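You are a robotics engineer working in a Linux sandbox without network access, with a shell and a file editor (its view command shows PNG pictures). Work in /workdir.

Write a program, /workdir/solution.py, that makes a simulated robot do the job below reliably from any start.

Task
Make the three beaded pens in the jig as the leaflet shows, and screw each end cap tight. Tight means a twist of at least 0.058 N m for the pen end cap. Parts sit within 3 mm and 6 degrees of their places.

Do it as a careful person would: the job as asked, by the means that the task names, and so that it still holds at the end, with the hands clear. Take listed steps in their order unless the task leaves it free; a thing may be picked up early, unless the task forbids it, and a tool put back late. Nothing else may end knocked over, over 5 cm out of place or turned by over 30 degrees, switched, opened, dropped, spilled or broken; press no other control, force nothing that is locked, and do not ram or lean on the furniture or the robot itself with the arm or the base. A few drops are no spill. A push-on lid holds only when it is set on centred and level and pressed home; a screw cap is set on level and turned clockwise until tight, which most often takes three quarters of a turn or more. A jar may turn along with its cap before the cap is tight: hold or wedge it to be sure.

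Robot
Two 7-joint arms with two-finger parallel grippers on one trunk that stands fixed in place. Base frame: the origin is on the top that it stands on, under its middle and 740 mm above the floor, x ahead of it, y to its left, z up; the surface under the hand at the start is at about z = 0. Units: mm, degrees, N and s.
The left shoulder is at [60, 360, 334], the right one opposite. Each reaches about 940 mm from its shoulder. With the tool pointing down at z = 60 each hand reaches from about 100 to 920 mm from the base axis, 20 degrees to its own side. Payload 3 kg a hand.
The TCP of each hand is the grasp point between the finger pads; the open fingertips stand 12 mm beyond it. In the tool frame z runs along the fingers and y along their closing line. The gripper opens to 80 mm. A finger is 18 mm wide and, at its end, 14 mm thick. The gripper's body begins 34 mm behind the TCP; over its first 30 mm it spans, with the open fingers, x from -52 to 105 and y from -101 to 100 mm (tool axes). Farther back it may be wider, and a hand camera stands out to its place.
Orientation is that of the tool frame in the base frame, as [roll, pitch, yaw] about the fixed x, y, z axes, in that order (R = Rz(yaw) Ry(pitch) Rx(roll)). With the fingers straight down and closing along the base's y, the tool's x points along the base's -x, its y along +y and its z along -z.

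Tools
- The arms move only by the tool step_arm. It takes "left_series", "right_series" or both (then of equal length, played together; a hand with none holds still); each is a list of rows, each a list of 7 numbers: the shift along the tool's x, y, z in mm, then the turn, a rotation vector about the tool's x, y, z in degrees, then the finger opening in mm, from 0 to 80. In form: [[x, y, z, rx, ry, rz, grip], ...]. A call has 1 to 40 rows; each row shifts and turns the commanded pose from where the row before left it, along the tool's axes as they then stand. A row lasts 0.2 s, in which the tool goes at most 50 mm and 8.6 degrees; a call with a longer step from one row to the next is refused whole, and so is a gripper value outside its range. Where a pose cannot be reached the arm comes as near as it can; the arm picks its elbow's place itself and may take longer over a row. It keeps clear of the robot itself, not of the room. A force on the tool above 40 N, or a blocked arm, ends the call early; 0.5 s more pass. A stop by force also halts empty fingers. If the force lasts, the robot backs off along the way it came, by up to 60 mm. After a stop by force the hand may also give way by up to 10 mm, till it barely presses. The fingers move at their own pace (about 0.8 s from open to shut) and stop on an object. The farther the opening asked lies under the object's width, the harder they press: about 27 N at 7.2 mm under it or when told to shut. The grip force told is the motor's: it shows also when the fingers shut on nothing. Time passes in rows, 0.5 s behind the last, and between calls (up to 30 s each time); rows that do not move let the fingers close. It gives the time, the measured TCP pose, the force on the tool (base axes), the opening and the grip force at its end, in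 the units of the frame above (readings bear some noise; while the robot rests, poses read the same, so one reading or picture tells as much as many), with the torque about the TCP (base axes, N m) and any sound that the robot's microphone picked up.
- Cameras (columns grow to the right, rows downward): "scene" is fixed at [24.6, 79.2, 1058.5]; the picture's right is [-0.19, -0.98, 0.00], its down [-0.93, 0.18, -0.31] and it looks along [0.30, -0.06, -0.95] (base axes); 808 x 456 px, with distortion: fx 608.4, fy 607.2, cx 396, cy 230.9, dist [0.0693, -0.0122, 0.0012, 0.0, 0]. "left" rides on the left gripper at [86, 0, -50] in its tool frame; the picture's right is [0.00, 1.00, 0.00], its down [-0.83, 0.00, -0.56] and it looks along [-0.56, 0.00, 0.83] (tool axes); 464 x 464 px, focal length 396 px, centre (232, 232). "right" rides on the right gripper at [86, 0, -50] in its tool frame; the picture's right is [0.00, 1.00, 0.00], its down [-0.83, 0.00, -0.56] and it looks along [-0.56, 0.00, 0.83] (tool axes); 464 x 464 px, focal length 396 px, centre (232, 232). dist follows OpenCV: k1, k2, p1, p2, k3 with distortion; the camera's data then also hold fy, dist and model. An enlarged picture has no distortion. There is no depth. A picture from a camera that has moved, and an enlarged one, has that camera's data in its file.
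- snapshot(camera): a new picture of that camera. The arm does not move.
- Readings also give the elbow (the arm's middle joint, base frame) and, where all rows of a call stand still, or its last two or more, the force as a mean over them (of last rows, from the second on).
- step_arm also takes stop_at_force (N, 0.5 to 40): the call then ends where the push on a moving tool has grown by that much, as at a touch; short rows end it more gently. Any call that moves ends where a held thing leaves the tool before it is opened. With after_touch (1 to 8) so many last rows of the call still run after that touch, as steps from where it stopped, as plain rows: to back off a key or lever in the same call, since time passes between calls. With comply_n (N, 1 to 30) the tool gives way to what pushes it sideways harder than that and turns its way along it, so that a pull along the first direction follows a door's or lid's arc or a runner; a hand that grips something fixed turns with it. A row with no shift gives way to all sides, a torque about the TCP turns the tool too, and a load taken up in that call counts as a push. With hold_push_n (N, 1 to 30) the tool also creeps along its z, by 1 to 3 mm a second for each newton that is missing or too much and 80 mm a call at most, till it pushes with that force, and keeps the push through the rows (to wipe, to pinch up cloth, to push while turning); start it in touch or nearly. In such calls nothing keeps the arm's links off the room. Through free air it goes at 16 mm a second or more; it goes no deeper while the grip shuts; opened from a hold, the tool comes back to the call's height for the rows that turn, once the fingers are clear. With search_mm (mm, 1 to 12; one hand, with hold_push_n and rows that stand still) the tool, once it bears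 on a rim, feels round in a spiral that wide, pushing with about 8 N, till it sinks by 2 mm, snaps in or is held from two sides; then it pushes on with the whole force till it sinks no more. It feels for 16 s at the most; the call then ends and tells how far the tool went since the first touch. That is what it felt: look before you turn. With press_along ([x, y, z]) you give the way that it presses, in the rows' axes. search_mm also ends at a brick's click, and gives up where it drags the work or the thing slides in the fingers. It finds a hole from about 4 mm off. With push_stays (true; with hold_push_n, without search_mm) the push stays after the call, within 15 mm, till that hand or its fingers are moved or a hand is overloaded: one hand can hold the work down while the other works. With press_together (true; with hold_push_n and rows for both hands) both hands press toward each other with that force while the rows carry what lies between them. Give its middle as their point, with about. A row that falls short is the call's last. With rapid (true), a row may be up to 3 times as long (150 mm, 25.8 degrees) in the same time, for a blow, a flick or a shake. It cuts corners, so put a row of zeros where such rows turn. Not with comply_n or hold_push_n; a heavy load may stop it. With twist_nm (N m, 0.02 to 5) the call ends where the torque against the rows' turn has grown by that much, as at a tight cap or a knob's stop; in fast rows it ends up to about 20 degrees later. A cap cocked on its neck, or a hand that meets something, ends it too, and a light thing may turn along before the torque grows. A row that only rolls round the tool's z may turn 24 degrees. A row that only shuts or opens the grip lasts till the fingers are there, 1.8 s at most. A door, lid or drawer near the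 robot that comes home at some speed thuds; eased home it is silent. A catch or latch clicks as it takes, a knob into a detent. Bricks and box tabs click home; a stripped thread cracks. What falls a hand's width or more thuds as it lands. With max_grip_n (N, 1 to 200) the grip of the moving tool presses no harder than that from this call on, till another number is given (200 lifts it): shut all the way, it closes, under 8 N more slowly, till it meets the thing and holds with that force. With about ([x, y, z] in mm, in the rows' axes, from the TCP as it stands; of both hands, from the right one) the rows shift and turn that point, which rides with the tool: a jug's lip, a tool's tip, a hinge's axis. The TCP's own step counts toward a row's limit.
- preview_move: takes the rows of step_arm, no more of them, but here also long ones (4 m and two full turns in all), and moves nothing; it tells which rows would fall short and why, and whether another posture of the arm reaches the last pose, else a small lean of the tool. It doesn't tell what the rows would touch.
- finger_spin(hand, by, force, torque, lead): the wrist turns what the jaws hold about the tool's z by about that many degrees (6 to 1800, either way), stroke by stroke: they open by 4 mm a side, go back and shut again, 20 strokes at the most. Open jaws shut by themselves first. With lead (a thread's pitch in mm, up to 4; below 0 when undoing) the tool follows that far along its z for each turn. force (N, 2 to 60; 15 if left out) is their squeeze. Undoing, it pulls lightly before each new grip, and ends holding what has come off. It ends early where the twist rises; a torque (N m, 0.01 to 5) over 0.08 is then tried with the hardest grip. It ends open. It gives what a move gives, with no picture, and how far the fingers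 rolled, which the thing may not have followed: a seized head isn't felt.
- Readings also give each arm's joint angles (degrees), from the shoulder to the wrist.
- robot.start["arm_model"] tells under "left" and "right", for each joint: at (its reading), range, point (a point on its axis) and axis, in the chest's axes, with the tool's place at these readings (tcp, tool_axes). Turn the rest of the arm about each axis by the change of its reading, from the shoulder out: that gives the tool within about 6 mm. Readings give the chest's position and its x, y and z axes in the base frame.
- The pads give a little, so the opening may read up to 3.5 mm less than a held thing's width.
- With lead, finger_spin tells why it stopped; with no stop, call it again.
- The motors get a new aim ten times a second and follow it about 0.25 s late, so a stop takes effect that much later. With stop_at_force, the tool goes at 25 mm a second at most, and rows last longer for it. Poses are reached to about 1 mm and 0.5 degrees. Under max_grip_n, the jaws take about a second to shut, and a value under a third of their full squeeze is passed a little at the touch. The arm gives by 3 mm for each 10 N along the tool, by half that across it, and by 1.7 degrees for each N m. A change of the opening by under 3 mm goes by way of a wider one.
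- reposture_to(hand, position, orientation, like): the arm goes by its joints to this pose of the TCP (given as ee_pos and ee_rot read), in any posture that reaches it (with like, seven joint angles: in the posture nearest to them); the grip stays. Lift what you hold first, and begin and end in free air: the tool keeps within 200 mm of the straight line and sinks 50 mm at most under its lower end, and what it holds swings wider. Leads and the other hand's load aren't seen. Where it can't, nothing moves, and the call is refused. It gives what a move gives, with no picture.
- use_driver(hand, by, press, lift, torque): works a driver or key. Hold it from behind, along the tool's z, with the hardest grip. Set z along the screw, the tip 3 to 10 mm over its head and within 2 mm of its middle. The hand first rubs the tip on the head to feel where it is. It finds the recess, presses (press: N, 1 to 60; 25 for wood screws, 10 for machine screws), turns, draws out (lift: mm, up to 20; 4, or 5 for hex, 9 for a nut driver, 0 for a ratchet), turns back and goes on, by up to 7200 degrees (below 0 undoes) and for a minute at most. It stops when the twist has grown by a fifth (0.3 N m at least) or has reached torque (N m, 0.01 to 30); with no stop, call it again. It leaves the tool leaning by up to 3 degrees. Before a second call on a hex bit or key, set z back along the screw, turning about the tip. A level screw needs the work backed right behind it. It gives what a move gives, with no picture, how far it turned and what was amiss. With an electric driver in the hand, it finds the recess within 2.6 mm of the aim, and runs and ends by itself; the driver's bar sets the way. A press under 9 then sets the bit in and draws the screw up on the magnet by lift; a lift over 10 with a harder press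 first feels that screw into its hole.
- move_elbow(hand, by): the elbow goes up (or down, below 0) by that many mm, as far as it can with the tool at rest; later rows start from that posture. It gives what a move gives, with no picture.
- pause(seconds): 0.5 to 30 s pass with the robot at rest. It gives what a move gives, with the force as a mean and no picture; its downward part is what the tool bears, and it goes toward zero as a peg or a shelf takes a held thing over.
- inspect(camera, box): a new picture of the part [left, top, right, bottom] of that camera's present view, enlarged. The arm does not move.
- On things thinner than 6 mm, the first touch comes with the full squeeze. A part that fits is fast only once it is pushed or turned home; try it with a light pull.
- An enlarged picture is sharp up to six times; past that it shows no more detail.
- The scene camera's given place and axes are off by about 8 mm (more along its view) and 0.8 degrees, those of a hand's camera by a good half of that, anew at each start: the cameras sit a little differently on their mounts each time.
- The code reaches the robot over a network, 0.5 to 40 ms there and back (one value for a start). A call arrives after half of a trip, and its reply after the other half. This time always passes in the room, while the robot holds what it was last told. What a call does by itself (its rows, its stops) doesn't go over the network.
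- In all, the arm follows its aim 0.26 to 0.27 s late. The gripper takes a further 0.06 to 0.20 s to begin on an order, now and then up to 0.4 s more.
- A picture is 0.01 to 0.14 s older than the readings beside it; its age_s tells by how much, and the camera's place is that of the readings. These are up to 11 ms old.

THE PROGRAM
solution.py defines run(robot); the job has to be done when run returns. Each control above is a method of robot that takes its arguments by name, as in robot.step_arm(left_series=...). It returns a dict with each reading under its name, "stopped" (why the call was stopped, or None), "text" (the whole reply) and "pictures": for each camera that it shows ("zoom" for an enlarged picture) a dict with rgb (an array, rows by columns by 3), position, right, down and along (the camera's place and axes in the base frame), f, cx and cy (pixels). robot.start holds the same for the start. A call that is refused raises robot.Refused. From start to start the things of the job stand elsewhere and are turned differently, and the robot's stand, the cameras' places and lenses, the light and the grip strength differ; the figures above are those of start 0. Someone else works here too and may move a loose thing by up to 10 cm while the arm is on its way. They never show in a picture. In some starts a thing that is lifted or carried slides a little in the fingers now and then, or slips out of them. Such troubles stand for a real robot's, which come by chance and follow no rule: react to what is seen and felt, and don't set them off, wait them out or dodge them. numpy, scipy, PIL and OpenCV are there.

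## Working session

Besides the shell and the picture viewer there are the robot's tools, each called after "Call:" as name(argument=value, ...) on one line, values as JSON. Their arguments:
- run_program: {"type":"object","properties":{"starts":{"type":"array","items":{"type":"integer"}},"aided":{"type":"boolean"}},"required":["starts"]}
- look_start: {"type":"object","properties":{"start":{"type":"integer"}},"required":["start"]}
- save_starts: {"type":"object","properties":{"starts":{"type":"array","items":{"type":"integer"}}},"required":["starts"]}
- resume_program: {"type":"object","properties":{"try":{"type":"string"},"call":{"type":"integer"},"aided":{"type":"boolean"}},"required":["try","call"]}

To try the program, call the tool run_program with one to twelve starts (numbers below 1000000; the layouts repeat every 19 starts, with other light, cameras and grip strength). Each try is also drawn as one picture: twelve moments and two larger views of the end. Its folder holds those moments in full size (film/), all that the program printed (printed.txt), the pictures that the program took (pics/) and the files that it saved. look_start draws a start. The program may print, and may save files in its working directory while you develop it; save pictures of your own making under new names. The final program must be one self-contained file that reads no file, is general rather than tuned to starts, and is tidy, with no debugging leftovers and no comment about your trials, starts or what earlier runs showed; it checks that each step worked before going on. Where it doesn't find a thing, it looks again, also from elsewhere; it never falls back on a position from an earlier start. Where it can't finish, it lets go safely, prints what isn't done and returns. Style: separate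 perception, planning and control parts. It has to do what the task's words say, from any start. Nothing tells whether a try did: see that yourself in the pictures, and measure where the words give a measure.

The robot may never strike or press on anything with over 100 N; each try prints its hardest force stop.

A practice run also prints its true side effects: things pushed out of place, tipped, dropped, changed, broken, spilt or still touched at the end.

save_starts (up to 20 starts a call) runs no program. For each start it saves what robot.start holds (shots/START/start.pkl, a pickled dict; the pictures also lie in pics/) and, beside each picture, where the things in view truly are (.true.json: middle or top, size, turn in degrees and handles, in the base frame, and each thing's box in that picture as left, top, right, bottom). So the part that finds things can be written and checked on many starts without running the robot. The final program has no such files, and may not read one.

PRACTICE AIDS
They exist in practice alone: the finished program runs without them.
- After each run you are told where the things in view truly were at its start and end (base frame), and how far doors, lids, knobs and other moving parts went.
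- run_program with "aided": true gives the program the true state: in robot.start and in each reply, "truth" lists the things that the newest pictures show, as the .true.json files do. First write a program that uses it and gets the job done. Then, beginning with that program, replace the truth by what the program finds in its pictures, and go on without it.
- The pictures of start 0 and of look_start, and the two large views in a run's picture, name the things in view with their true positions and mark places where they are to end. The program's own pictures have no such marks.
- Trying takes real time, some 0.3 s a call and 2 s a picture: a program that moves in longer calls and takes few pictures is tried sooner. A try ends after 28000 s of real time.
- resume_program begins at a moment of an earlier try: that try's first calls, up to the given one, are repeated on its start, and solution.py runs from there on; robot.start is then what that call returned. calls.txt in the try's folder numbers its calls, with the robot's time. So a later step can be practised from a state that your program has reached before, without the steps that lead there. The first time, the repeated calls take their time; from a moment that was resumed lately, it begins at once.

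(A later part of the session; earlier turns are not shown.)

```bash
cd /workdir && cat src/c_plan.py
```

```text
# ======================================================================================
# Planning: the arm's reach and the hand's bulk
# ======================================================================================

class Kinematics:
    """An arm's joints, to tell which poses it can take."""
    FOLDED, APART = 222.0, 265.0        # how near the wrist may come to its own shoulder, and to the other upper arm

    def __init__(self, model, chest_p, chest_R):
        self.zero, self.limits = np.array(model["at"]), np.array(model["range"]) + [3.0, -3.0]
        self.points, self.axes = chest_p + np.array(model["point"]) @ chest_R.T, unit(model["axis"]) @ chest_R.T
        self.tcp, self.tool = chest_p + chest_R @ model["tcp"], chest_R @ np.transpose(model["tool_axes"])
        self.shoulder, self.sense = self.points[0], np.sign(self.axes[0, 2])
        wrist = (self.tcp - self.points[4]) @ self.tool
        self.hand_length, self.wrist_offset = wrist[2], np.hypot(*wrist[:2])
        self.other_arm = self.shoulder * [1, -1, 1] + 115 * UP

    def azimuth(self, place):
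        return bearing(place - self.shoulder)

    def radius(self, place):
        return float(np.linalg.norm((place - self.shoulder)[:2]))

    def span(self, pose):
        """The least distance from the shoulder that a pose leaves the wrist."""
        along = pose.R[:, 2]
        reach = pose.p - self.hand_length * along - self.shoulder
        return np.hypot(reach @ along, np.linalg.norm(cross(reach, along)) - self.wrist_offset)

    def crowding(self, pose):
        """By how much a pose brings the wrist too near its own shoulder, and the other arm."""
        apart = pose.p - self.hand_length * pose.R[:, 2] - self.other_arm
        return self.FOLDED - self.span(pose), self.APART - np.linalg.norm([*apart[:2], min(apart[2], 0.0)])

    def eased(self, pose):
        """The pose, moved away from the shoulders as far as the wrist needs."""
        for _ in range(12):
            own, other = np.maximum(self.crowding(pose), 0.0)
            if own + other < 0.5:
                break
            pose = pose.shifted(own * heading(self.azimuth(pose.p)) + other * heading(bearing(pose.p - self.other_arm)))
        return pose

    def middle_yaw(self, place):
        """The yaw at a place from which the wrist can turn equally far both ways."""
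        return self.azimuth(place) - self.sense * self.limits[6].mean()

    def yaws(self, place, yaws):
        """Each way round by which the wrist can have these yaws at a place."""
        middle, half = self.middle_yaw(place), np.ptp(self.limits[6]) / 2 - 8.0
        return [yaw + lap for yaw in yaws for lap in (-360, 0, 360) if abs(yaw + lap - middle) <= half]

    def upright(self, pose):
        """Joint angles, with the elbow up, that come roughly to a pose."""
        azimuth = self.azimuth(pose.p)
        return [self.sense * azimuth, -10.0, 0.0, 130.0, 0.0, 55.0, self.sense * (azimuth - pose.yaw)]

    def forward(self, angles):
        R, shift, points, axes = np.tile(np.eye(3), (len(angles), 1, 1)), 0.0, [], []
        for point, axis, angle in zip(self.points, self.axes, (angles - self.zero).T):
            points.append(R @ point + shift)
            axes.append(R @ axis)
            R = R @ turn(np.outer(angle, axis))
            shift = points[-1] - R @ point
        return R @ self.tcp + shift, R @ self.tool, np.stack(points, 1), np.stack(axes, 1)

    def solve(self, poses):
        """For each pose: whether it is in reach, the joint angles and the joints' places."""
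        p, R = np.array([pose.p for pose in poses]), tool_axes(*np.transpose([(pose.yaw, pose.tilt) for pose in poses]))
        angles = np.array([self.upright(pose) for pose in poses])
        for _ in range(30):
            tcp, tool, points, axes = self.forward(angles)
            miss = np.hstack([p - tcp, 200 * np.radians(rotvec_of(R @ tool.transpose(0, 2, 1)))])
            reached = np.linalg.norm(miss, axis=1) < 2.0
            if reached.all():
                break
            slopes = np.concatenate([cross(axes, tcp[:, None] - points), 200 * axes], 2)
            for _ in range(2):
                step = np.degrees(slopes @ np.linalg.solve(slopes.transpose(0, 2, 1) @ slopes + 150 * np.eye(6), miss[..., None]))[..., 0]
                slopes = slopes * ~np.where(step > 0, angles >= self.limits[:, 1], angles <= self.limits[:, 0])[..., None]
            angles = np.clip(angles + step / np.maximum(np.abs(step).max(1, keepdims=True) / 20, 1), *self.limits.T)
        return reached, angles, points


def balls_in(low, high, radius, step, margin=0.0):
    """Balls (x, y, z, radius) that line a box."""
    low, high = np.add(low, radius), np.subtract(high, radius)
    ticks = [np.linspace(a, b, 1 + int(np.ceil(max(b - a, 0) / step))) for a, b in zip(low, high)]
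    centres = np.array(list(product(*ticks)))
    centres = centres[(np.isclose(centres, low) | np.isclose(centres, high)).any(1)]
    return np.column_stack([centres, np.full(len(centres), radius + margin)])


FINGER = np.vstack([balls_in([-9, 0, -5], [9, 14.4, 12], 0.0, 3.8), balls_in([-10, 4, -15], [10, 21, -3], 3.0, 6.0, 1.0),
                    balls_in([-11, 10, -34], [11, 26, -14], 3.0, 6.0, 1.0)])
HAND = np.vstack([balls_in([-19, -101, -150], [19, 101, -34], 10.0, 15.0, 4.0), balls_in([-52, -11, -80], [-28, 11, -44], 8.0, 9.0, 4.0),
                  [[x, 0, z, radius] for x, z, radius in ((90, -65, 22), (66, -76, 13), (52, -83, 13), (38, -90, 13))],
                  [[*centre, 15.0] for z in (-117, -140) for centre in circle(34, z, 12)[:-1]], [[0, 0, -165, 50], [0, 0, -210, 55]]])


def balls_of(part):
    """Balls that cover a part."""
    along = np.arange(min(part.kind.radius - part.kind.length / 2, 0.0), part.kind.length / 2 - part.kind.radius + 4, 8.0)
    return np.column_stack([part.p + along[:, None] * part.axis, np.full(len(along), part.kind.radius + 1)])


def clearances(scene, poses, openings, but=None, load=None, joints=None):
    """For each pose how far the hand keeps from the table and its slabs, and from all else."""
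    p, R = np.array([pose.p for pose in poses]), tool_axes(*np.transpose([(pose.yaw, pose.tilt) for pose in poses]))
    spread = np.broadcast_to(openings, len(poses))[:, None, None] * R[:, None, :, 1] / 2
    groups = [(FINGER, spread), (FINGER * [1, -1, 1, 1], -spread), (HAND, 0.0)] + ([(balls_of(load), 0.0)] if load else [])
    groups = [((p[:, None] + shift + balls[:, :3] @ R.transpose(0, 2, 1)).astype(np.float32), balls[:, 3]) for balls, shift in groups]
    if joints is not None:
        forearm = joints[:, 4:5] + np.linspace(0, 1, 7)[:, None] * (joints[:, 3:4] - joints[:, 4:5])
        groups.append((forearm, np.full(7, 62.0)))
    slabs, others, floor, rest = scene.slabs(), scene.obstacles(but), np.inf, np.inf
    for centres, radii in groups:
        horizon = radii.max() + 25.0
        floor = np.minimum(floor, (np.minimum(distance_to(slabs, centres, horizon), centres[..., 2]) - radii).min(1))
        rest = np.minimum(rest, (distance_to(others, centres, horizon) - radii).min(1))
    return floor, rest


# ======================================================================================
# Planning: choosing poses and ways
# ======================================================================================

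FINGER_PLAY = 6.0                                   # how much wider than a part the fingers are opened
TILTS = (0, 12, -12, 24, -24, -32, 35, 45, 50)      # at which the hand can work on the table


@dataclass
class Option:
    cost: float
    pose: Pose
    opening: float
    load: Part = None           # the part as it lies in the tool frame
    direct: bool = True         # whether, so held, it can go straight onto its pen
    arm: object = None

    @property
    def width(self):
        return self.opening - FINGER_PLAY


def cheapest(options, surcharge, batch=48):
    """Yields the options in the order of their cost plus a surcharge that is dear to work out."""
    options, ready = sorted((option for option in options if np.isfinite(option.cost)), key=lambda option: option.cost), []
    while options or ready:
        if options and (not ready or options[0].cost < ready[0].cost):
            some, options = options[:batch], options[batch:]
            ready += [replace(option, cost=option.cost + extra) for option, extra in zip(some, surcharge(some)) if np.isfinite(extra)]
            ready.sort(key=lambda option: option.cost)
        else:
            yield ready.pop(0)


def distinct(options, most):
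    """Yields options, so many at the most, that differ clearly from those before them."""
    given = []
    for option in options:
        if not any(option.pose.near(other) for other in given):
            given.append(option.pose)
            yield option
            if len(given) == most:
                return


def workable(scene, kinematics, options, least, ample, but=None, load=None, least_floor=0.8):
    """Yields the options that are in reach and keep the least clearance; ample clearance counts in their favour."""
    def surcharge(some):
        poses = [option.pose for option in some]
        reached, _, joints = kinematics.solve(poses)
        floor, rest = clearances(scene, poses, [option.opening for option in some], but, load, joints)
        return np.where(reached & (floor > least_floor) & (rest > least), 4 * np.clip((ample - rest) / (ample - least), 0, 1) ** 2, np.inf)

    return cheapest(options, surcharge)


def strain(kinematics, pose, lift=0.0):
    """How awkward a pose, from which the hand has to rise straight, is for the arm."""
    crowding = max(*kinematics.crowding(pose), *kinematics.crowding(pose.raised(lift)))
    twist, stretch = pose.yaw - kinematics.middle_yaw(pose.p), kinematics.span(pose) - 600
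    return np.inf if crowding > 0 else max(crowding + 20, 0) / 20 + max(stretch, 0) / 40 + (twist / 130) ** 4


def viewpoints(scene, kinematics, place, depths, yaw, opening, load, eyes, but=None, lean=0, along=None):
    """Poses with the fingers pointing at a place, near a yaw and a lean, that see it from elsewhere
    than the eyes given, and if so asked from along a line."""
    screens, options = scene.screens(but), []
    for (rank, depth), tilt, way in product(enumerate(depths), (0, -20, 20, 40, -35, 55), kinematics.yaws(place, yaw + np.arange(-180, 180, 20))):
        pose = Pose.putting([0, 0, depth], place, way, tilt)
        eye = pose.p + pose.R @ CAMERA_AT
        apart = min([angle_between(eye - place, other - place) for other in eyes], default=90.0)
        cost = rank + abs(tilt - lean) / 15 + abs(way - yaw) / 80 + (max(38 - apart, 0) / 9) ** 2 + strain(kinematics, pose)
        options.append(Option(cost if along is None else cost / 4 - 15 * abs(unit(eye - place) @ along), pose, opening))
    return (option for option in workable(scene, kinematics, options, 8.0, 14.0, load=load)
            if in_sight(screens, option.pose.p + option.pose.R @ CAMERA_AT, place, skip=20.0))


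def overviews(scene, kinematics, place, height, yaw, opening, load):
    """Poses that look down on a place."""
    poses = [Pose.looking_at(place, way, tilt, height) for tilt in (CAMERA_DOWN_TILT, 20, 5, 48) for way in kinematics.yaws(place, range(-180, 180, 20))]
    options = [Option(abs(pose.yaw - yaw) / 80 + abs(pose.tilt - CAMERA_DOWN_TILT) / 8 + strain(kinematics, pose), pose, opening) for pose in poses]
    return workable(scene, kinematics, options, 15.0, 24.0, load=load)


def closings(part):
    """Yaws to grip a part at, each with the turn that the pads then give it and how far it stays askew."""
    kind, grid = part.kind, np.arange(-180.0, 180.0, 15.0)
    if kind.flats:
        lines = [sign * part.R @ heading(flat) for flat in kind.flats for sign in (1, -1)]
        lines = [line for line in lines if abs(line[2]) < 0.55]
        return [(bearing(line) - 90, turn_onto(line, unit(line * [1, 1, 0])), 0.1 * angle_between(line, line * [1, 1, 0])) for line in lines]
    found = []
    for yaw in np.append(grid, wrap(bearing(part.axis) + np.array([0, 180]))):
        line = heading(yaw + 90)
        askew = abs(angle_between(part.axis, line) - 90)
        squared = turn_onto(part.axis, part.axis - (part.axis @ line) * line)
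        found += [(yaw, np.eye(3), askew)] if kind is ROUND or askew > 85 else [(yaw, squared, 0.3 * askew)] if askew < 16 else []
    return found


def upright_tilts(load):
    """The tool's tilts at which the part that it holds stands upright."""
    tilts = [np.degrees(np.arctan2(sign * load.axis[0], -sign * load.axis[2])) for sign in ((1, -1) if load.kind.reversible else (1,))]
    return sorted((float(tilt) for tilt in tilts if abs(tilt) < 100), key=abs)


def clear_height(part):
    """How far a part is lifted to be clear of its peg or holder."""
    return 45.0 if part.kind is BARREL else 25.0


def holds(scene, part, tilt):
    """Where in the tool frame a part can lie when it is gripped at a tilt, and how much worse than the best place that is."""
    if part.kind is BARREL:
        return [(np.array([aside, 0.0, 0.0]), abs(aside) / 2.5) for aside in (0, 3, -3)]
    c, s, found = np.cos(np.radians(tilt)), np.sin(np.radians(tilt)), []
    levels = {scene.level(part.p + shift) for shift in circle(22.0, 0.0, 8) if scene.level(part.p + shift) > scene.level(part.p)}
    for level, aside in product({scene.level(part.p), *levels}, (0, 3, -3)):
        x = float(np.clip(aside - tilt / 7, -6, 6))
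        z = max(3.0, (12 * c + 9 * abs(s) + 1.7 + level - part.p[2] + x * s) / c)
        shallow = max(z - (10.0 if part.kind is DAISY else 7.0), 0.0)
        found += [(np.array([x, 0.0, z]), abs(aside) / 2.5 + z / 20 + min(shallow ** 2 / 2, 1.5 * shallow))] if shallow < 7.5 else []
    return found


def grasps(scene, kinematics, part):
    """Ways to grip a part, the best first."""
    options, kind = [], part.kind
    place = part.tip - 25 * part.axis if kind is BARREL else part.p
    places = [(tilt, *hold) for tilt in TILTS for hold in holds(scene, part, tilt)]
    for yaw, squaring, askew in closings(part):
        squared = replace(part, R=squaring @ part.R)
        width = 3.0 if kind is BARREL else 2 * np.abs(kind.shape.points @ squared.R.T @ heading(yaw + 90)).max()
        for way, (tilt, point, poor) in product(kinematics.yaws(place, [yaw]), places):
            pose = Pose.putting(point, place, way, tilt)
            cost = abs(tilt) / 20 + poor + strain(kinematics, pose, clear_height(part)) + (kind is DAISY and width > 15) / 2
            if np.isfinite(cost):
                load = squared.seen_from(pose.p, pose.R)
                tilts = [abs(tilt) for tilt in upright_tilts(load) if askew < 6 and poor < 4.5]
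                if tilts:
                    options.append(Option(cost + askew / 2 + tilts[0] / 25 + 2 * (kind is CAP and tilts[0] > 5), pose, width + FINGER_PLAY, load))
                if kind is not BARREL:
                    options.append(Option(cost + 9 + min(askew, 8) / 2 + lean_left(load, tilt) / 8, pose, width + FINGER_PLAY, load, direct=False))
    return workable(scene, kinematics, options, 0.8, 5.0, but=part)


def lean_left(load, tilt):
    """How far from upright a held part can be set down."""
    axes = tool_axes(np.zeros(len(TILTS)), np.array(TILTS))[:, 2] @ load.axis
    return float(np.degrees(np.arccos(min((np.abs(axes) if load.kind.reversible else axes).max(), 1.0))))


def free_spots(scene, kinematics, near):
    """Places on the bare table with room all round, in easy reach."""
    spots = Plan(15.0, (200, -480), (470, 480)).points(1.0).reshape(-1, 3)
    room = np.minimum(distance_to(scene.obstacles() + scene.slabs(), spots, 50.0), distance_to(scene.screens(), spots + 45 * UP, 130.0) / 2.6)
    radius = np.linalg.norm((spots - kinematics.shoulder)[:, :2], axis=1)
    on_table = spots[:, 1].clip(scene.barrel_board.p[1] - 100, scene.peg_board.p[1] + 120) == spots[:, 1]
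    cost = (50 - room) / 5 + np.maximum(np.abs(radius - 480) - 110, 0) / 15 + np.linalg.norm(spots - near, axis=1) / 400
    order = [i for i in np.argsort(cost) if room[i] > 20 and on_table[i]]
    return [(spots[i] * [1, 1, 0], cost[i]) for i in order[:40:5]]


def set_downs(scene, kinematics, load, opening, near):
    """Ways to stand a held part on the table, as nearly upright as may be."""
    options = []
    tilts = [*TILTS, *(tilt for tilt in upright_tilts(load) if -33 < tilt < 50)]
    for (spot, cost), tilt in product(free_spots(scene, kinematics, near), tilts):
        placed = load.carried(np.zeros(3), tool_axes(0.0, tilt))
        fingertips = -(12 * np.cos(np.radians(tilt)) + 9 * abs(np.sin(np.radians(tilt))))
        lowest = placed.p[2] + (load.kind.shape.points @ placed.R[2]).min()
        height = max(0.2 - lowest, 1.2 - fingertips)
        for way in kinematics.yaws(spot, range(-180, 180, 30)):
            pose = Pose.putting(load.p, spot, way, tilt).at_height(height)
            options.append(Option(cost + placed.lean / 4 + abs(tilt) / 60 + (height + lowest) / 4 + strain(kinematics, pose, 30), pose, opening, load))
    return workable(scene, kinematics, options, 4.0, 15.0)


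def placings(scene, kinematics, load, opening, pen, near_yaw):
    """Ways to let go of a held part on its pen, or of a barrel in its socket."""
    kind, options = load.kind, []
    if kind is BARREL:
        places, wanted = [scene.socket(pen) + (PLATE_TOP - SOCKET_TOP + BARREL_HALF) * UP], bearing(scene.jig.R[:, 1])
    else:
        rises = [max(pen.seat(kind) + 2, BARREL_HALF - depth) for depth in (28, 21, 14, 8)]
        places, wanted = [pen.barrel.p + rise * pen.barrel.axis for rise in rises], bearing(scene.jig.R[:, 0])
    for (rank, place), tilt in product(enumerate(places), upright_tilts(load)):
        tilt = 0.0 if abs(tilt) < (5.0 if kind is CAP else 1.5) else tilt
        own = bearing(tool_axes(0.0, tilt) @ load.R[:, 0])
        yaws = wanted - own + np.arange(0, 360, kind.period) if kind.period else np.arange(0, 360, 15.0)
        for way in kinematics.yaws(place, wrap(yaws)):
            pose = Pose.putting(load.p, place, way, tilt)
            options.append(Option(rank / 2 + abs(tilt) / 25 + abs(way - near_yaw) / 200 + (kind is CAP and way < kinematics.middle_yaw(place) - 30) * 3 + strain(kinematics, pose, 50), pose, opening, load))
    return workable(scene, kinematics, options, 0.8, 4.0)


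def entering(load, pose, mouth):
    """The pose, turned like the one given, that puts a held part's lower end at a mouth."""
    return Pose.putting(min(load.ends, key=lambda end: pose.R[2] @ end), mouth, pose.yaw, pose.tilt)


def sweep(kinematics, start, goal):
    """Poses from one to another, swinging round the shoulder."""
    (r0, a0), (r1, a1) = ((kinematics.radius(pose.p), kinematics.azimuth(pose.p)) for pose in (start, goal))
    count = 1 + int(max(np.linalg.norm(goal.p - start.p) / 35, np.hypot(goal.yaw - start.yaw, goal.tilt - start.tilt) / 14))
    poses = [(start.toward(goal, share), share) for share in np.linspace(0, 1, count + 1)]
    return [replace(pose, p=kinematics.shoulder + (r0 + share * (r1 - r0)) * heading(a0 + share * (a1 - a0))).at_height(pose.p[2]) for pose, share in poses]


def routes(scene, kinematics, start, goal, opening, load):
    """Yields ways, each in legs: up, round the shoulder and down; the lowest first."""
    def shaft(pose, height):
        return [kinematics.eased(pose.at_height(z)) for z in np.linspace(pose.p[2], height, 2 + int((height - pose.p[2]) / 20))[1:]]

    def free(poses, least):
        return not poses or np.min(clearances(scene, poses, opening, load=load)) > least

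    azimuth = (kinematics.azimuth(start.p) + kinematics.azimuth(goal.p)) / 2
    between = Pose(kinematics.shoulder + 450 * heading(azimuth), (start.yaw + goal.yaw) / 2)
    least = np.clip(np.linalg.norm((goal.p - start.p)[:2]) / 4 + abs(goal.yaw - start.yaw) / 4, 3.0, 18.0)
    for detour in ([], [between]):
        found = 0
        for height in max(start.p[2], goal.p[2]) + np.array([0, 25, 50, 80, 115, 150, 200, 260, 330]):
            up, down = shaft(start, height), shaft(goal, height)
            stops = [up[-1], *(stop.at_height(height) for stop in detour), down[-1]]
            way = [kinematics.eased(pose) for a, b in zip(stops, stops[1:]) for pose in sweep(kinematics, a, b)[1:]]
            slanted = [pose for end, leg in ((start, up), (goal, down)) for pose in leg if np.linalg.norm((pose.p - end.p)[:2]) > 2]
            if found < 2 and height < 520 and free([up[-1], *way], least) and free(slanted, 3.0):
                found += 1
                if kinematics.solve(way)[0].all():
                    yield [up, way, [*down[-2::-1], goal]]
```

```bash
cd /workdir && cat src/d_arm.py src/e_cell.py
```

```text
# ======================================================================================
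# Control
# ======================================================================================

class Arm:
    """One arm: keeps its commanded pose, turns paths into rows and takes its pictures."""
    ROW_MM, ROW_DEG, ROLL_DEG, CALL_ROWS = 42.0, 8.0, 16.0, 40

    def __init__(self, robot, name, readings):
        self.robot, self.name, self.readings, self.side = robot, name, readings, 1.0 if name == "left" else -1.0
        self.kinematics = Kinematics(readings["arm_model"][name], np.array(readings["chest position"]), np.transpose(readings["chest axes"]))
        self.camera, self.focal, self.drifts = Camera(), readings["pictures"][name]["f"], []
        self.opening, self.gripped_width = min(80.0, self.read("grip_width")), 0.0
        self.load = self.gripped = None     # the part in the fingers, as it lies now and as it was gripped (tool frame)
        self.note_drift(readings["pictures"][name])
        self.resync()

    def read(self, what):
        return self.readings[f"{self.name}_{what}"]

    def call(self, control, **arguments):
        try:
            reply = getattr(self.robot, control)(**arguments)
        except self.robot.Refused as refusal:
            raise Setback(f"the robot refused: {refusal}") from None
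        self.readings.update({key: value for key, value in reply.items() if key.startswith(("left_", "right_"))})
        return reply

    @property
    def offset(self):
        """From the arm's readings to the common frame."""
        return np.median(self.drifts[-25:], 0) + self.camera.arm_offset

    @property
    def p(self):
        return self.read("ee_pos") + self.offset

    @property
    def R(self):
        return Rotation.from_euler("xyz", self.read("ee_rot"), degrees=True).as_matrix()

    @property
    def pose(self):
        R, about = self.R, self.kinematics.azimuth(self.p) - self.kinematics.sense * self.read("joint angles")[6]
        return Pose(self.p, about + wrap(bearing(R[:, 1]) - 90 - about), float(np.degrees(np.arctan2(R[2, 0], -R[2, 2]))))

    @property
    def aim(self):
        return self.commanded.shifted(self.offset)

    @property
    def width(self):
        return self.read("grip_width")

    def resync(self):
        self.commanded, self.commanded_R = self.pose.shifted(-self.offset), self.R

    def rows(self, poses, opening):
        p, R, rows = self.aim.p, self.commanded_R, []
        for pose in poses:
            rows.append([*map(float, R.T @ (pose.p - p)), *map(float, rotvec_of(R.T @ pose.R)), float(opening)])
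            p, R = pose.p, pose.R
        return rows

    def steps_along(self, path, row_mm):
        """Poses one row apart along the path, easing in at its start and out at its end."""
        def rows_between(a, b):
            rolling = np.linalg.norm(b.p - a.p) < 1e-6 and a.tilt == b.tilt == 0
            return max(np.linalg.norm(b.p - a.p) / row_mm, np.hypot(b.yaw - a.yaw, b.tilt - a.tilt) / (self.ROLL_DEG if rolling else self.ROW_DEG), 1e-6)

        marks = np.cumsum([0.0] + [rows_between(a, b) for a, b in zip(path, path[1:])])
        done, speed, poses = 0.0, 0.25, []
        while done < marks[-1] - 1e-4:
            left = marks[-1] - done
            speed = min(1.0, 2 * speed, left if left * row_mm < 4 else 0.6 * left)
            done += speed
            i = min(int(np.searchsorted(marks, done)), len(path) - 1) - 1
            poses.append(path[i].toward(path[i + 1], (done - marks[i]) / (marks[i + 1] - marks[i])))
        return poses

    def play(self, poses, opening=None, **options):
        """Goes through the poses, a row each. Returns whether the last was reached."""
        self.opening = self.opening if opening is None else opening
        for first in range(0, len(poses), self.CALL_ROWS):
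            part = poses[first:first + self.CALL_ROWS]
            reply = self.call("step_arm", **{f"{self.name}_series": self.rows(part, self.opening)}, **options)
            stopped = reply["stopped"] or any("out of reach" in key for key in reply)
            if stopped:
                self.resync()
            else:
                self.commanded, self.commanded_R = part[-1].shifted(-self.offset), part[-1].R
            if self.load and self.width < max(self.gripped_width - 3.5, 0.8):
                self.load = None
                raise Dropped("it slipped out of the fingers")
            if stopped:
                return False
        return True

    def move(self, *legs, opening=None, row_mm=ROW_MM):
        """Goes along each leg (a list of poses) in turn and comes to rest."""
        poses = [self.aim]
        for leg in legs:
            poses += self.steps_along([poses[-1], *leg], row_mm)
        if not self.play(poses[1:] + [legs[-1][-1]], opening):
            raise Setback("the arm was stopped on its way")

    def can_follow(self, poses, then):
        poses = [*poses[:-1:1 + len(poses) // (self.CALL_ROWS - 1 - len(then))], poses[-1], *then]
        reply = self.robot.preview_move(**{f"{self.name}_series": self.rows(poses, self.opening)})
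        return "fall short" not in reply["text"]

    def rise(self, dz, row_mm=20.0):
        self.move([self.aim.raised(dz)], row_mm=row_mm)

    def settle(self, pose, within=0.3):
        """Brings the tool's reading, not only its aim, to a pose."""
        for _ in range(5):
            miss = pose.p - self.p
            if np.linalg.norm(miss * [1, 1, 0.5]) < within:
                break
            self.play([self.aim.shifted(0.8 * miss)] * 2)

    def feel(self, shift, force, row_mm):
        """Moves gently. Returns whether it got there untouched."""
        count = int(np.ceil(np.linalg.norm(shift) / row_mm))
        return self.play([self.aim.shifted(shift * (i + 1) / count) for i in range(count)], stop_at_force=force)

    def grip(self, force):
        self.play([self.aim] * 3, 0.0, max_grip_n=force)
        self.gripped_width = self.width

    def release(self, opening):
        self.load = None
        self.play([self.aim] * 2, opening)

    def roll_about(self, point, angle):
        """Turns about the upright through a point of the tool frame; below 0 is clockwise."""
        aim, count = self.aim, int(np.ceil(abs(angle) / 7))
        self.play([Pose.putting(point, aim.p + aim.R @ point, aim.yaw + angle * (i + 1) / count, aim.tilt) for i in range(count)])

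    def spin(self, angle, force, torque, lead):
        """Screws down what lies between the fingers. Returns whether the twist rose."""
        reply = self.call("finger_spin", hand=self.name, by=angle, force=force, torque=torque, lead=lead)
        self.resync()
        self.opening = self.width
        return "twist" in (reply["stopped"] or "")

    @property
    def swivelled(self):
        """Whether the elbow has wandered far to a side."""
        return abs(self.read("joint angles")[2]) > 50

    def straighten(self, pose):
        """Takes an untilted pose in free air with the elbow up."""
        self.call("reposture_to", hand=self.name, position=pose.p.tolist(), orientation=[180.0, 0.0, wrap(pose.yaw + 180.0)],
                  like=self.kinematics.solve([pose])[1][0].tolist())
        self.resync()

    def wrench(self, angle, twist):
        """Turns what it grips clockwise, by that angle at the most. Returns whether it met that twist."""
        rows = [[0.0, 0.0, 0.0, 0.0, 0.0, angle / 10, 0.0]] * 10
        reply = self.call("step_arm", **{f"{self.name}_series": rows}, twist_nm=twist)
        self.resync()
        return any(word in (reply["stopped"] or "") for word in ("twist", "torque"))

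    def burden(self):
        """The weight that the hand bears."""
        return -self.call("pause", seconds=0.5)[f"{self.name}_mean force"][2]

    def note_drift(self, picture):
        self.drifts.append(np.subtract(picture["position"], self.read("ee_pos") + self.R @ CAMERA_AT))

    def picture(self, box=None):
        if box is None:
            picture = self.call("snapshot", camera=self.name)["pictures"][self.name]
        else:
            picture = self.call("inspect", camera=self.name, box=[int(side) for side in box])["pictures"]["zoom"]
        self.note_drift(picture)
        return picture

    def view(self):
        return View(self.picture(), self.camera, self.width)

    def views_from_above(self):
        """The whole picture, and the same twice as fine."""
        whole = self.picture()
        half = len(whole["rgb"]) // 2
        quarters = [self.picture([x, y, x + half, y + half]) for y, x in product((0, half), repeat=2)]
        return View(whole, self.camera, self.width), View(stitch(whole, quarters), self.camera, self.width)

    def faces(self, place):
        """Whether a place lies well within the camera's picture."""
        local = (place - self.p - self.R @ CAMERA_AT) @ self.R @ CAMERA_AXES
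        return np.abs(local[:2]).max() < 0.5 * local[2]

    def close_view(self, *places, reach):
        """An enlarged view of some places and what lies within reach of them."""
        size, axes = len(self.readings["pictures"][self.name]["rgb"]), self.R @ CAMERA_AXES
        local = (np.array(places) - self.p - self.R @ CAMERA_AT - axes @ self.camera.error[:3]) @ axes @ turn(self.camera.error[3:])
        pixels, margins = size / 2 + self.focal * local[:, :2] / local[:, 2:], self.focal * reach / local[:, 2:]
        low, high = (pixels - margins).min(0), (pixels + margins).max(0)
        half = int(np.clip((high - low).max() / 2, size / 12, size / 2))
        middle = np.clip(np.round((low + high) / 2), half, size - half)
        return View(self.picture([*(middle - half), *(middle + half)]), self.camera, self.width)


class Cell:
    """Both arms and what is known of the scene: takes the arms about and has them look."""
    SURVEY = (((260, 500, 0), 55, 34, 400), ((450, 420, 0), -10, 34, 400), ((230, 250, 0), -20, 34, 400),     # place, yaw, tilt
              ((430, 170, 0), 30, 34, 400), ((480, 60, 40), -70, 0, 400), ((250, 30, 0), -70, 34, 400),       # and distance,
              ((480, 0, 40), 0, -15, 380), ((480, 40, 40), 45, 5, 400))                                       # for the left arm
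    CLOSE_UPS = ((330, 0, -110), (150, 25, -30), (50, 0, 55), (150, -20, 115), (50, 0, -70), (260, 0, 70))    # depth, tilt, yaw

    def __init__(self, robot):
        readings = dict(robot.start)
        self.arms = [Arm(robot, name, readings) for name in ("left", "right")]
        feet = [Column(arm.kinematics.shoulder, 400.0, 97.0) for arm in self.arms]
        self.scene = Scene(feet + [Column(np.array([4.0, 0.0]), 400.0, 70.0)])
        self.blanks, self.lost_at = [], None        # where a close look showed nothing, and where a part went missing

    def go(self, arm, goal, opening, then=()):
        """Takes an arm by a free way to a pose from which it can go on to others. Returns whether there was one."""
        for legs in routes(self.scene, arm.kinematics, arm.aim, goal, max(opening, arm.width), arm.load):
            if arm.can_follow(sum(legs, []), then):
                arm.move(*legs, opening=opening)
                return True
        return False

    def park(self, arm):
        """Takes an arm out of the other's way and puts its elbow up."""
        rest = Pose(np.array([500.0, 590.0 * arm.side, 450.0]), 10.0 * arm.side)
        if np.linalg.norm(arm.p - rest.p) > 20:
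            if not self.go(arm, rest, arm.opening):
                arm.play([arm.kinematics.eased(arm.aim.at_height(z)) for z in np.arange(arm.p[2], max(arm.p[2] + 1, 380.0), 15.0)])
            if arm.swivelled or np.linalg.norm(arm.p - rest.p) > 20:
                arm.straighten(rest)

    def travel(self, arm, goal, opening=None, then=()):
        self.park(self.other(arm))
        return self.go(arm, goal, arm.opening if opening is None else opening, then)

    def other(self, arm):
        return self.arms[arm is self.arms[0]]

    def visit(self, arm, options):
        """Goes to the first of the options that it can get to."""
        return any(self.travel(arm, option.pose) for option in distinct(options, 12))

    def arms_for(self, place):
        return sorted(self.arms, key=lambda arm: abs(arm.kinematics.radius(place) - 490))

    def look(self, arm, place, depths, count, extent=(0.0,), reach=26.0, views=(), but=None, along=None):
        """Close views of a place from several sides. They take in the given heights above it."""
        views = list(views)
        for _ in range(count):
            eyes = [view.eye for view in views]
            if self.visit(arm, viewpoints(self.scene, arm.kinematics, place, depths, arm.aim.yaw, arm.width, arm.load, eyes, but, along=along)):
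                views.append(arm.close_view(*(place + np.outer(extent, UP)), reach=reach))
        return views

    def look_down(self, arm, places):
        return [arm.views_from_above()[1] for place in places
                if self.visit(arm, overviews(self.scene, arm.kinematics, place, 400.0, arm.aim.yaw, arm.width, arm.load))]

    def sweep_table(self, shift):
        """Views of the whole table: all of them, and those from straight above once more, finer."""
        views, fine = [], []
        for arm in self.arms:
            self.park(arm)
        for arm in self.arms:
            for place, yaw, tilt, distance in self.SURVEY:
                pose = Pose.looking_at(np.add(place, shift) * [1, arm.side, 1], yaw * arm.side, tilt, distance)
                if self.travel(arm, pose):
                    whole, *finer = arm.views_from_above() if tilt == CAMERA_DOWN_TILT else [arm.view()]
                    views.append(whole)
                    fine += finer
        return views, fine

    def survey(self):
        """Calibrates the cameras and finds the furniture and the parts."""
        scene, views, fine = self.scene, [], []
        for arm in self.arms:
            arm.move([arm.aim.at_height(max(arm.p[2], 400.0))])
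        for shift in ((0, 0, 0), (30, -40, 0), (-25, 35, 0)):
            views, fine = (old + new for old, new in zip((views, fine), self.sweep_table(shift)))
            spots = calibrate([arm.camera for arm in self.arms], views)
            for view in fine:
                view.place()
            scene.peg_board, scene.barrel_board, scene.jig = find_flat(FLATS, [view for view in views if view.axes[2, 2] < -0.95])
            scene.leaflet = find_leaflet(spots, [view for view in views if abs(view.eye[1]) < 300])
            if scene.leaflet and min(fit.support for fit in scene.flats) > 0.35:
                scene.pens = read_labels(scene.jig, fine)
                scene.parts = find_barrels(scene, fine)
                scene.parts += find_small_parts(scene, fine, lambda place: True, 28)
                return
        raise Setback("the jig, the boards and the leaflet were not all found")

    def sight_sockets(self, arm):
        """Close views of the jig's sockets from all round, each with the socket's place and pixel.
        There are none if the jig is not where it was."""
        scene, sightings = self.scene, []
        sockets = [scene.socket(pen) for pen in scene.pens]
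        for depth, tilt, yaw in self.CLOSE_UPS:
            yaw = arm.kinematics.middle_yaw(sockets[1]) + arm.kinematics.sense * yaw
            if self.visit(arm, viewpoints(scene, arm.kinematics, sockets[1], (depth, depth + 60), yaw, arm.width, None, [], lean=tilt)):
                views = [(arm.close_view(place - 10 * UP, reach=32.0), place) for place in filter(arm.faces, sockets)]
                fits = [measure_socket([view], place, scene.jig.R) for view, place in views]
                if len(fits) > 1 and max(fit.support for fit in fits) < 0.2:
                    return []
                sightings += [(view, place, view.project(fit.p)) for (view, place), fit in zip(views, fits) if fit.support > 0.35]
        return sightings

    def calibrate_near(self, arm):
        """Refines an arm's camera on the jig's sockets."""
        for _ in range(3):
            sightings = self.sight_sockets(arm)
            if len(sightings) >= 8 and calibrate_near(arm.camera, sightings, self.scene.socket(self.scene.pens[1])):
                return
            self.refind(arm, JIG)
        raise Setback("the jig's sockets are not seen")

    def refind(self, arm, model):
        """Looks for a flat thing that may have been moved."""
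        old = self.scene.flats[FLATS.index(model)]
        arm.rise(max(0.0, 200.0 - arm.p[2]))
        views = self.look_down(arm, old.p + np.array([[0, 60, 0], [0, -60, 0]]))
        for new in find_flat([model], views) if views else []:
            if new.support > 0.3 and np.linalg.norm(new.p - old.p) < 150:
                self.scene.shift(FLATS.index(model), new)

    def rescan(self, views, most):
        """Adds what these views show beside what is known."""
        scene = self.scene
        known = [part.p for part in scene.parts] + self.blanks

        def wanted(place):
            return all(np.linalg.norm((place - other)[:2]) > 9 for other in known)

        scene.parts += [part for part in find_barrels(scene, views) if wanted(part.p)]
        scene.parts += [part for part in find_small_parts(scene, views, wanted, most) if wanted(part.p)]

    def search_near(self, place):
        """Looks round a place where a part went missing; what it lay on may have been moved."""
        arm = self.arms_for(place)[0]
        views = self.look_down(arm, place * [1, 1, 0] + np.array([[0, 50, 0], [0, -50, 0]]))
        for model, fit in zip(FLATS, self.scene.flats):
            if views and is_gone(model, fit, views):
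                self.refind(arm, model)
        self.rescan(views, 8)

    def searches(self, colour):
        """Looks further each time that it is asked: where a part was lost, more closely at what has
        its colour, and all over the table."""
        for shift in (None, (0, 0, 0), (35, -45, 0), (-35, 45, 0)):
            if shift:
                fine = self.sweep_table(shift)[1]
                self.scene.parts = [part for part in self.scene.parts if part.sure]
                self.rescan(fine, 40)
                self.blanks = []
                yield
            if self.lost_at is not None:
                place, self.lost_at = self.lost_at, None
                self.search_near(place)
                yield
            for part in self.scene.lookalikes(colour)[:4]:
                self.examine(self.arms_for(part.p)[0], part)
                yield

    def look_at_part(self, arms, part, count, views=(), along=None):
        """Adds so many close views of a loose part, by the first arm that can."""
        place, depths, extent, reach = (part.tip, (45, 90), (0, -75), 14.0) if part.kind is BARREL else (part.p, (110, 180, 260), (0,), 26.0)
        wanted = len(views) + count
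        for arm in arms:
            views = self.look(arm, place, depths, wanted - len(views), extent, reach, views, part, along)
        return views

    def examine(self, arm, part):
        """Looks closely at a part and notes what is really there."""
        scene, arms = self.scene, (arm, self.other(arm))
        if arm.swivelled:
            self.park(arm)
        views = self.look_at_part(arms, part, 2)
        if not views:
            seen = None
        elif part.kind is BARREL:
            foot = min(scene.holders(), key=lambda foot: np.linalg.norm(foot - part.p))
            seen = measure_barrel(views, foot, bearing(part.R[:, 0]), HOLDER_TOP - BOARD_TOP)
            seen = seen if seen.support > 0.25 else None
        else:
            seen = measure_part(part, views)
            if not seen or seen.lean > 0 or seen.support < 0.55:
                views = self.look_at_part(arms, part, 1, views)
                seen = measure_part(seen or part, views)
            for _ in range(3 if seen and seen.kind is DAISY else 0):
                seen, clear = find_hole(seen, views)
                if clear:
                    break
                views = self.look_at_part(arms, part, 1, views, seen.axis)
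        scene.parts = [other for other in scene.parts if other is not part
                       and not (seen and np.linalg.norm((other.p - seen.p)[:2]) < 9)] + ([seen] if seen else [])
        if seen:
            seen.examined = True
        else:
            self.blanks.append(part.p)
            self.lost_at = part.p if part.sure else self.lost_at
        return seen

    def find(self, kind, colour, pen):
        """A loose part of that kind and colour for a pen, looked at closely."""
        searches = self.searches(colour)
        for _ in range(30):
            candidates = self.scene.candidates(kind, colour)
            if candidates:
                grasp = next(self.grasps(candidates[0], pen), None)
                seen = self.examine(grasp.arm if grasp else self.arms_for(candidates[0].p)[0], candidates[0])
                if seen in self.scene.candidates(kind, colour):
                    return seen
            elif next(searches, True):
                break
        return None

    def grasps(self, part, pen):
        """Both arms' grasps that lead on to the pen or bring the part to a better place, the best first."""
        def of(arm):
            leads_on = {}
            far = abs(arm.kinematics.radius(part.p) - 490) / 150 + 0.7 * (arm.p[2] > 400)
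            for option in islice(grasps(self.scene, arm.kinematics, part), 200):
                key = tuple(np.round(np.abs(option.load.axis) * 8)) + (round(abs(option.load.R[1, 0])),)
                if option.direct and key not in leads_on:
                    leads_on[key] = any(placings(self.scene, arm.kinematics, option.load, option.opening, pen, option.pose.yaw))
                if not option.direct or leads_on[key]:
                    yield replace(option, cost=option.cost + far, arm=arm)

        return merge(*map(of, self.arms), key=lambda option: option.cost)

    def measure_pen(self, arm, pen):
        """Looks at where a pen's rod stands."""
        for _ in range(2):
            foot = self.scene.socket(pen) * [1, 1, 0] + PLATE_TOP * UP
            views = self.look(arm, foot + 2 * BARREL_HALF * UP, (45, 90), 2, (0, -90), 12.0)
            yaw = bearing((pen.barrel.R @ [1, 0, 0]) if pen.barrel else self.scene.jig.R[:, 1])
            barrel = views and measure_barrel(views, foot, yaw, SOCKET_TOP - PLATE_TOP, pen.beaded)
            if barrel and barrel.support > 0.25:
                pen.barrel = barrel
                return views
            self.refind(arm, JIG)
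        raise Setback(f"the {pen.colour} barrel is not seen in its socket")

    def measure_seat(self, arm, pen, kind, below, turns, highest):
        """Looks at how a part sits on a pen, on top of so many others."""
        seat, views = pen.seat(kind, below), []
        place = pen.barrel.p + seat * pen.barrel.axis
        for _ in range(3):
            views = self.look(arm, place, (75, 110, 150), 1 + (len(turns) > 5), (3,), 26.0, views)
            fit = views and measure_seat(kind, pen.barrel, seat, views, turns, highest)
            if fit and fit.support > (0.25 if kind is DAISY else 0.4):
                return replace(fit, p=fit.p - place)
        return None

    def measure_mouth(self, arm, pen):
        """Looks at where a pen's socket is."""
        for _ in range(2):
            socket = self.scene.socket(pen)
            views = self.look(arm, socket, (190, 260), 2, (-10,), 32.0)
            fit = views and measure_socket(views, socket, self.scene.jig.R)
            if fit and fit.support > 0.35:
                return fit.p
            self.refind(arm, JIG)
        raise Setback(f"the {pen.colour} socket is not seen")
```

```bash
cd /workdir && cat src/f_job.py; cat build.py; ls dev; cat lg.sh
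```

```text
# ======================================================================================
# The job
# ======================================================================================

LEAFLET_STEPS = (       # what each step adds to the pink, the teal and the black pen
    ((BARREL, "pink"), (BARREL, "teal"), (BARREL, "black")),
    ((ROUND, "green"), (ROUND, "orange"), (ROUND, "red")),
    ((DAISY, "white"), (WOODEN, "brown"), (LANTERN, "gold")),
    ((ROUND, "pink"), (ROUND, "blue"), (ROUND, "purple")),
    ((CAP, "chrome"), (CAP, "chrome"), (CAP, "chrome")))
GRIP_N, TOUCH_N = 22.0, 3.0


class Assembly:
    """Takes the parts to their pens, one by one, and checks each step."""

    def __init__(self, cell):
        self.cell, self.scene = cell, cell.scene

    def fit(self, pen, kind, colour):
        """Puts a pen's next part on. Returns whether that worked."""
        failed = []
        for _ in range(10):
            try:
                part = self.cell.find(kind, colour, pen)
                if not part:
                    return False
                grasp = self.approach(part, pen, failed)
                failed.append(grasp.pose)
                self.pick(grasp, part)
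                failed.pop()
                if grasp.direct:
                    self.mount(grasp.arm, pen)
                    return True
                self.set_down(grasp.arm)
            except Setback as setback:
                print(f"{colour} {kind.name}: {setback}")
                self.recover()
        return False

    def recover(self):
        """Leaves both hands empty and clear."""
        for arm in self.cell.arms:
            try:
                if arm.load:
                    arm.rise(max(0.0, 200.0 - arm.p[2]))
                    self.set_down(arm)
            except Setback:
                pass
            if arm.opening == 0:
                self.cell.lost_at = arm.p
                arm.release(max(arm.width, arm.gripped_width) + FINGER_PLAY)
            arm.play([arm.aim.raised(min(dz, max(0.0, 200.0 - arm.p[2]))) for dz in range(10, 200, 20)])

    def approach(self, part, pen, failed):
        """Brings an open hand over a part, for a grasp that has not failed before. Returns the grasp."""
        options = (option for option in self.cell.grasps(part, pen) if not any(option.pose.near(pose) for pose in failed[-3:]))
        for grasp in distinct(options, 25):
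            if self.cell.travel(grasp.arm, grasp.pose.raised(clear_height(part)), grasp.opening, then=[grasp.pose]):
                return grasp
        failed.clear()
        raise Setback("no way to grip it was found")

    def pick(self, grasp, part):
        arm, clear = grasp.arm, clear_height(part)
        arm.settle(grasp.pose.raised(clear))
        now = measure_again(part, arm.close_view(*part.ends, reach=16.0))
        if now.support < 0.25:
            raise Setback("it is no longer where it was seen")
        pose = grasp.pose.shifted((now.tip - part.tip if part.kind is BARREL else now.p - part.p) * [1, 1, 0])
        arm.settle(pose.raised(clear))
        if not arm.feel(-clear * UP, 5.0, 4.0) and arm.p[2] > pose.p[2] + 2.5:
            raise Setback("the fingers met something")
        arm.grip(GRIP_N)
        if not -3.5 < arm.width - grasp.width < 2.5 or arm.width < 1.0:
            arm.release(grasp.opening)
            raise Setback("the fingers did not get it")
        load = grasp.load.carried(pose.p, pose.R).seen_from(arm.p, arm.R)
        for lift in (7.0, clear - 7.0):
            arm.rise(lift, 8.0)
            if arm.burden() > 0.6:
                arm.feel((pose.p[2] - arm.p[2]) * UP, 5.0, 2.0)
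                arm.release(grasp.opening)
                raise Setback("it sticks to its board")
        self.scene.parts.remove(part)
        arm.load = arm.gripped = replace(load, p=load.p * [1, 0, 1])
        self.check_load(arm)

    @staticmethod
    def check_load(arm):
        """Looks at how the part lies in the fingers. Returns how far its ends have moved."""
        before = arm.load
        arm.load = measure_load(arm.gripped, arm.close_view(*before.carried(arm.p, arm.R).ends, reach=16.0))
        return np.linalg.norm(arm.load.ends - before.ends, axis=1).max()

    def set_down(self, arm):
        opening = arm.width + FINGER_PLAY
        spot = next((option for option in distinct(set_downs(self.scene, arm.kinematics, arm.load, opening, arm.p), 12)
                     if self.cell.travel(arm, option.pose.raised(20), then=[option.pose])), None)
        if not spot:
            raise Setback("no place to set it down was found")
        arm.feel(-20.5 * UP, TOUCH_N, 2.0)
        self.scene.parts.append(replace(arm.load.carried(arm.p, arm.R), support=0.6))
        arm.release(opening)
        arm.rise(40)

    def mount(self, arm, pen):
        """Puts the held part on its rod, or a barrel in its socket, and lets go."""
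        kind, opening = arm.load.kind, arm.width + FINGER_PLAY
        for _ in range(3):
            if kind is BARREL:
                mouth, way = self.cell.measure_mouth(arm, pen), UP
            else:
                self.cell.measure_pen(arm, pen)
                mouth, way = pen.barrel.tip, pen.barrel.axis
            self.check_load(arm)
            goal = self.hover(arm, pen, mouth, opening)
            if self.enter(arm, goal, mouth, way):
                break
        else:
            raise Setback("it would not go on")
        if kind is CAP and goal.tilt == 0:
            arm.roll_about(arm.load.p, max(-100.0, arm.kinematics.middle_yaw(arm.p) - 140 - arm.aim.yaw))
        placed = arm.load.carried(arm.p, arm.R)
        arm.release(opening)
        arm.rise(max(PLATE_TOP + 2 * BARREL_HALF + 25 - arm.p[2], 20.0), 12.0)
        self.check_seat(arm, pen, placed)

    def hover(self, arm, pen, mouth, opening):
        """Brings the held part a little above the mouth. Returns the pose at which to let go."""
        for _ in range(3):
            goal = next((option.pose for option in distinct(placings(self.scene, arm.kinematics, arm.load, opening, pen, arm.aim.yaw), 12)
                         if self.cell.travel(arm, entering(arm.load, option.pose, mouth).raised(12), then=[option.pose])), None)
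            if not goal:
                raise Setback("as it is held, it cannot be put on")
            if self.check_load(arm) < 1.5:
                break
        return goal

    def enter(self, arm, goal, mouth, way):
        """Feels the part in, trying round about if it meets the rim. Returns whether it went home."""
        kind, start = arm.load.kind, entering(arm.load, goal, mouth)
        travel = (start.p[2] - goal.p[2]) / way[2]
        for aside in [np.zeros(3), *circle(2.2 if kind is BARREL else 1.2, 0.0, 6)[:-1]]:
            arm.move([start.shifted(aside).raised(3)], row_mm=4.0)
            arm.settle(start.shifted(aside).raised(3), 0.2)
            if arm.feel(-min(10.0, travel + 6) * way, TOUCH_N, 1.0):
                arm.feel(-(max(travel - 7, 0) + (3 if kind in (BARREL, CAP) else 0)) * way, TOUCH_N + 1, 3.0)
            if arm.p[2] < goal.p[2] + (2.2 if kind is CAP else 4.0):
                return True
            arm.move([arm.aim.at_height(start.p[2] + 3)], row_mm=4.0)
        return False

    def check_seat(self, arm, pen, placed):
        kind = placed.kind
        if kind is BARREL:
            self.cell.measure_pen(arm, pen)
        else:
            fit = self.cell.measure_seat(arm, pen, kind, None, spun([placed.R], (-12, -6, 0, 6, 12) if kind.period else (0,)), 12.0)
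            if not fit or abs(fit.p[2]) > (5.0 if kind is CAP else 3.0):
                self.cell.lost_at = pen.barrel.p
                raise Setback("it is not seen on its pen")
        pen.stack.append(kind)


class Finishing:
    """Screws a pen's cap tight and leaves the pen square in the jig."""
    SEAT_NM, PROOF_NM = 0.05, 0.072     # the twists at which a cap has come down, and to which it is then brought
    CAP_HOLD, BARREL_PLAY = BARREL_HALF + 6.5, 8.0

    def __init__(self, cell, pen):
        self.cell, self.pen = cell, pen
        self.arm = min(cell.arms, key=lambda arm: abs(arm.kinematics.radius(pen.barrel.p) - 490) + 100 * (arm.p[2] > 400))
        self.middle_yaw = self.arm.kinematics.middle_yaw(pen.barrel.p)

    def hold(self, rise, yaw, width):
        """Brings the open fingers round the pen, so far above its barrel's middle."""
        arm, barrel = self.arm, self.pen.barrel
        pose, above = (Pose(barrel.p + height * barrel.axis, yaw) for height in (rise, self.CAP_HOLD + 25))
        if arm.swivelled:
            self.cell.park(arm)
        if not self.cell.travel(arm, above, width + 9.0, then=[pose]):
            raise Setback("the pen cannot be reached")
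        arm.settle(above)
        if not arm.feel(pose.p - above.p, 5.0, 4.0) and arm.p[2] > pose.p[2] + 2.5:
            raise Setback("the fingers met something")
        arm.settle(pose)

    def hold_cap(self, yaw):
        self.cell.measure_pen(self.arm, self.pen)
        self.hold(self.CAP_HOLD, self.middle_yaw + yaw, 2 * CAP.radius)

    def leave(self):
        self.arm.release(self.arm.width + 9.0 * (self.arm.opening == 0))
        self.arm.rise(self.pen.barrel.p[2] + self.CAP_HOLD + 35 - self.arm.p[2])

    def screw_down(self):
        """Runs the cap down its thread, and backs it off again if it binds too high."""
        self.hold_cap(120.0)
        seated = any(self.arm.spin(1440, 20.0, self.SEAT_NM, 0.7) for _ in range(3))
        self.leave()
        fit = self.cell.measure_seat(self.arm, self.pen, CAP, None, [np.eye(3)], 12.0)
        if not fit:
            self.pen.stack.remove(CAP)
            self.cell.lost_at = self.pen.barrel.p
            raise Dropped("it is no longer on its pen")
        if seated and fit.p[2] > 1.6:
            self.hold_cap(-120.0)
            self.arm.spin(-200, 20.0, 0.08, -0.7)
            self.leave()
        if not seated or fit.p[2] > 1.6:
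            raise Setback("it does not run down its thread")

    def prove(self):
        """Twists the cap in strokes too short for the barrel to turn over in its socket, till two have met the twist."""
        arm, met = self.arm, 0
        self.hold_cap(70.0)
        for _ in range(7):
            arm.grip(200.0)
            met += arm.wrench(22.0, self.PROOF_NM)
            arm.roll_about(np.zeros(3), 6.0)
            if met == 2:
                return
            arm.release(2 * CAP.radius + 9.0)
        raise Setback("it does not take the twist")

    def true_bead(self, index):
        """Turns a bead that is not round in line with the barrel. It goes clockwise, where the socket holds the barrel."""
        arm, pen, kind = self.arm, self.pen, self.pen.stack[index]
        wanted = bearing(self.cell.scene.jig.R[:, 0]) - self.BARREL_PLAY
        for _ in range(5):
            fit = self.cell.measure_seat(arm, pen, kind, index, spun([np.eye(3)], np.arange(0.0, kind.period, 5.0)), 2.0)
            if not fit or abs(wrap(bearing(fit.R[:, 0]) - wanted, kind.period)) < 3.5:
                return
            angle = min((bearing(fit.R[:, 0]) - wanted) % kind.period, 110.0)
            start = self.middle_yaw + angle / 2
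            self.cell.measure_pen(arm, pen)
            self.hold(pen.seat(kind, index) + 10.5, start + wrap(bearing(fit.R[:, 0]) + kind.flats[-1] - 90 - start, kind.period), 2 * kind.radius)
            arm.grip(10.0)
            arm.roll_about(np.zeros(3), -angle)
            self.leave()

    def true_up(self):
        """Turns the gripped pen to the end of its play in the socket, and from there to the middle."""
        self.arm.wrench(16.0, 0.02)
        for index, kind in enumerate(self.pen.stack):
            if kind.flats:
                self.leave()
                self.true_bead(index)
                self.hold_cap(0.0)
                self.arm.grip(10.0)
        self.arm.roll_about(np.zeros(3), self.BARREL_PLAY + 0.5)
        self.leave()
        self.cell.measure_pen(self.arm, self.pen)
        if self.pen.barrel.lean > 1.0 or self.pen.barrel.p[2] > PLATE_TOP + BARREL_HALF + 2:
            raise Setback("the pen does not stand straight in its socket")


def tighten(assembly, pen):
    """Finishes a capped pen. Returns whether its cap is tight."""
    tight = False
    for _ in range(4):
        finishing = Finishing(assembly.cell, pen)
        try:
            if CAP not in pen.stack and not assembly.fit(pen, CAP, "chrome"):
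                break
            if not tight:
                finishing.screw_down()
            finishing.prove()
            tight = True
            finishing.true_up()
            break
        except Setback as setback:
            print(f"the {pen.colour} pen's cap: {setback}")
            assembly.recover()
    return tight


def run(robot):
    cell = Cell(robot)
    assembly, undone = Assembly(cell), []
    try:
        cell.survey()
        for arm in cell.arms[::-1]:
            cell.calibrate_near(arm)
        pens = sorted(cell.scene.pens, key=lambda pen: BARREL.colours.index(pen.colour))
        for count, step in enumerate(LEAFLET_STEPS):
            for pen, (kind, colour) in zip(pens, step):
                if len(pen.stack) < count or not assembly.fit(pen, kind, colour):
                    undone.append(f"the {colour} {kind.name} is not on the {pen.colour} pen")
                elif kind is CAP and not tighten(assembly, pen):
                    undone.append(f"the {pen.colour} pen's cap is not proved tight")
    except Setback as setback:
        undone.append(f"the pens are not finished, as {setback}")
        assembly.recover()
    for arm in cell.arms:
        cell.park(arm)
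    print("Not done: " + "; ".join(undone) if undone else "The three pens are made and their caps are tight.")
"""python3 build.py [dev]  -> solution.py"""
import glob,sys
s=''.join(open(f).read() for f in sorted(glob.glob('/workdir/src/*.py')))
for extra in sys.argv[1:]: s+='\n\n'+open(f'/workdir/dev/{extra}.py').read()
compile(s,'solution.py','exec'); open('/workdir/solution.py','w').write(s); print(len(s.splitlines()),'lines')
an.py
ba.py
ba2.py
base.py
by.py
cal.py
d1.py
d2.py
ds.py
e1.py
e10.py
e11.py
e2.py
e3.py
e4.py
e5.py
e6.py
e7.py
e8.py
e9.py
ed.py
f1.py
f2.py
f3.py
f4.py
f5.py
fit1.py
hook.py
k1.py
k2.py
k3.py
kin.py
lib.py
mkparts.py
ml.py
p1.py
p2.py
p3.py
parts_view.py
rec.py
rel.py
rel2.py
rel3.py
rel4.py
s1.py
t1.py
tune.py
tw.py
x0.py
xp1.py
#!/bin/bash
# lg.sh RUN [grep pattern]: the notable lines
grep -E "${2:-====|SETBACK|NOWAY|STOP|spin|twist|tighten|enter -> False|JIG|sweep|END|Trace|set_down}" runs/$1/log.txt | grep -v "the force on the tool changed by as" | sed 's/<run_path>.//; s/stopped in //; s/ step_arm//' | cut -c1-${3:-170} | awk '{k=$1 $3; if(k==p){n++; if(n>0) next} else n=0; p=k; print}'
```

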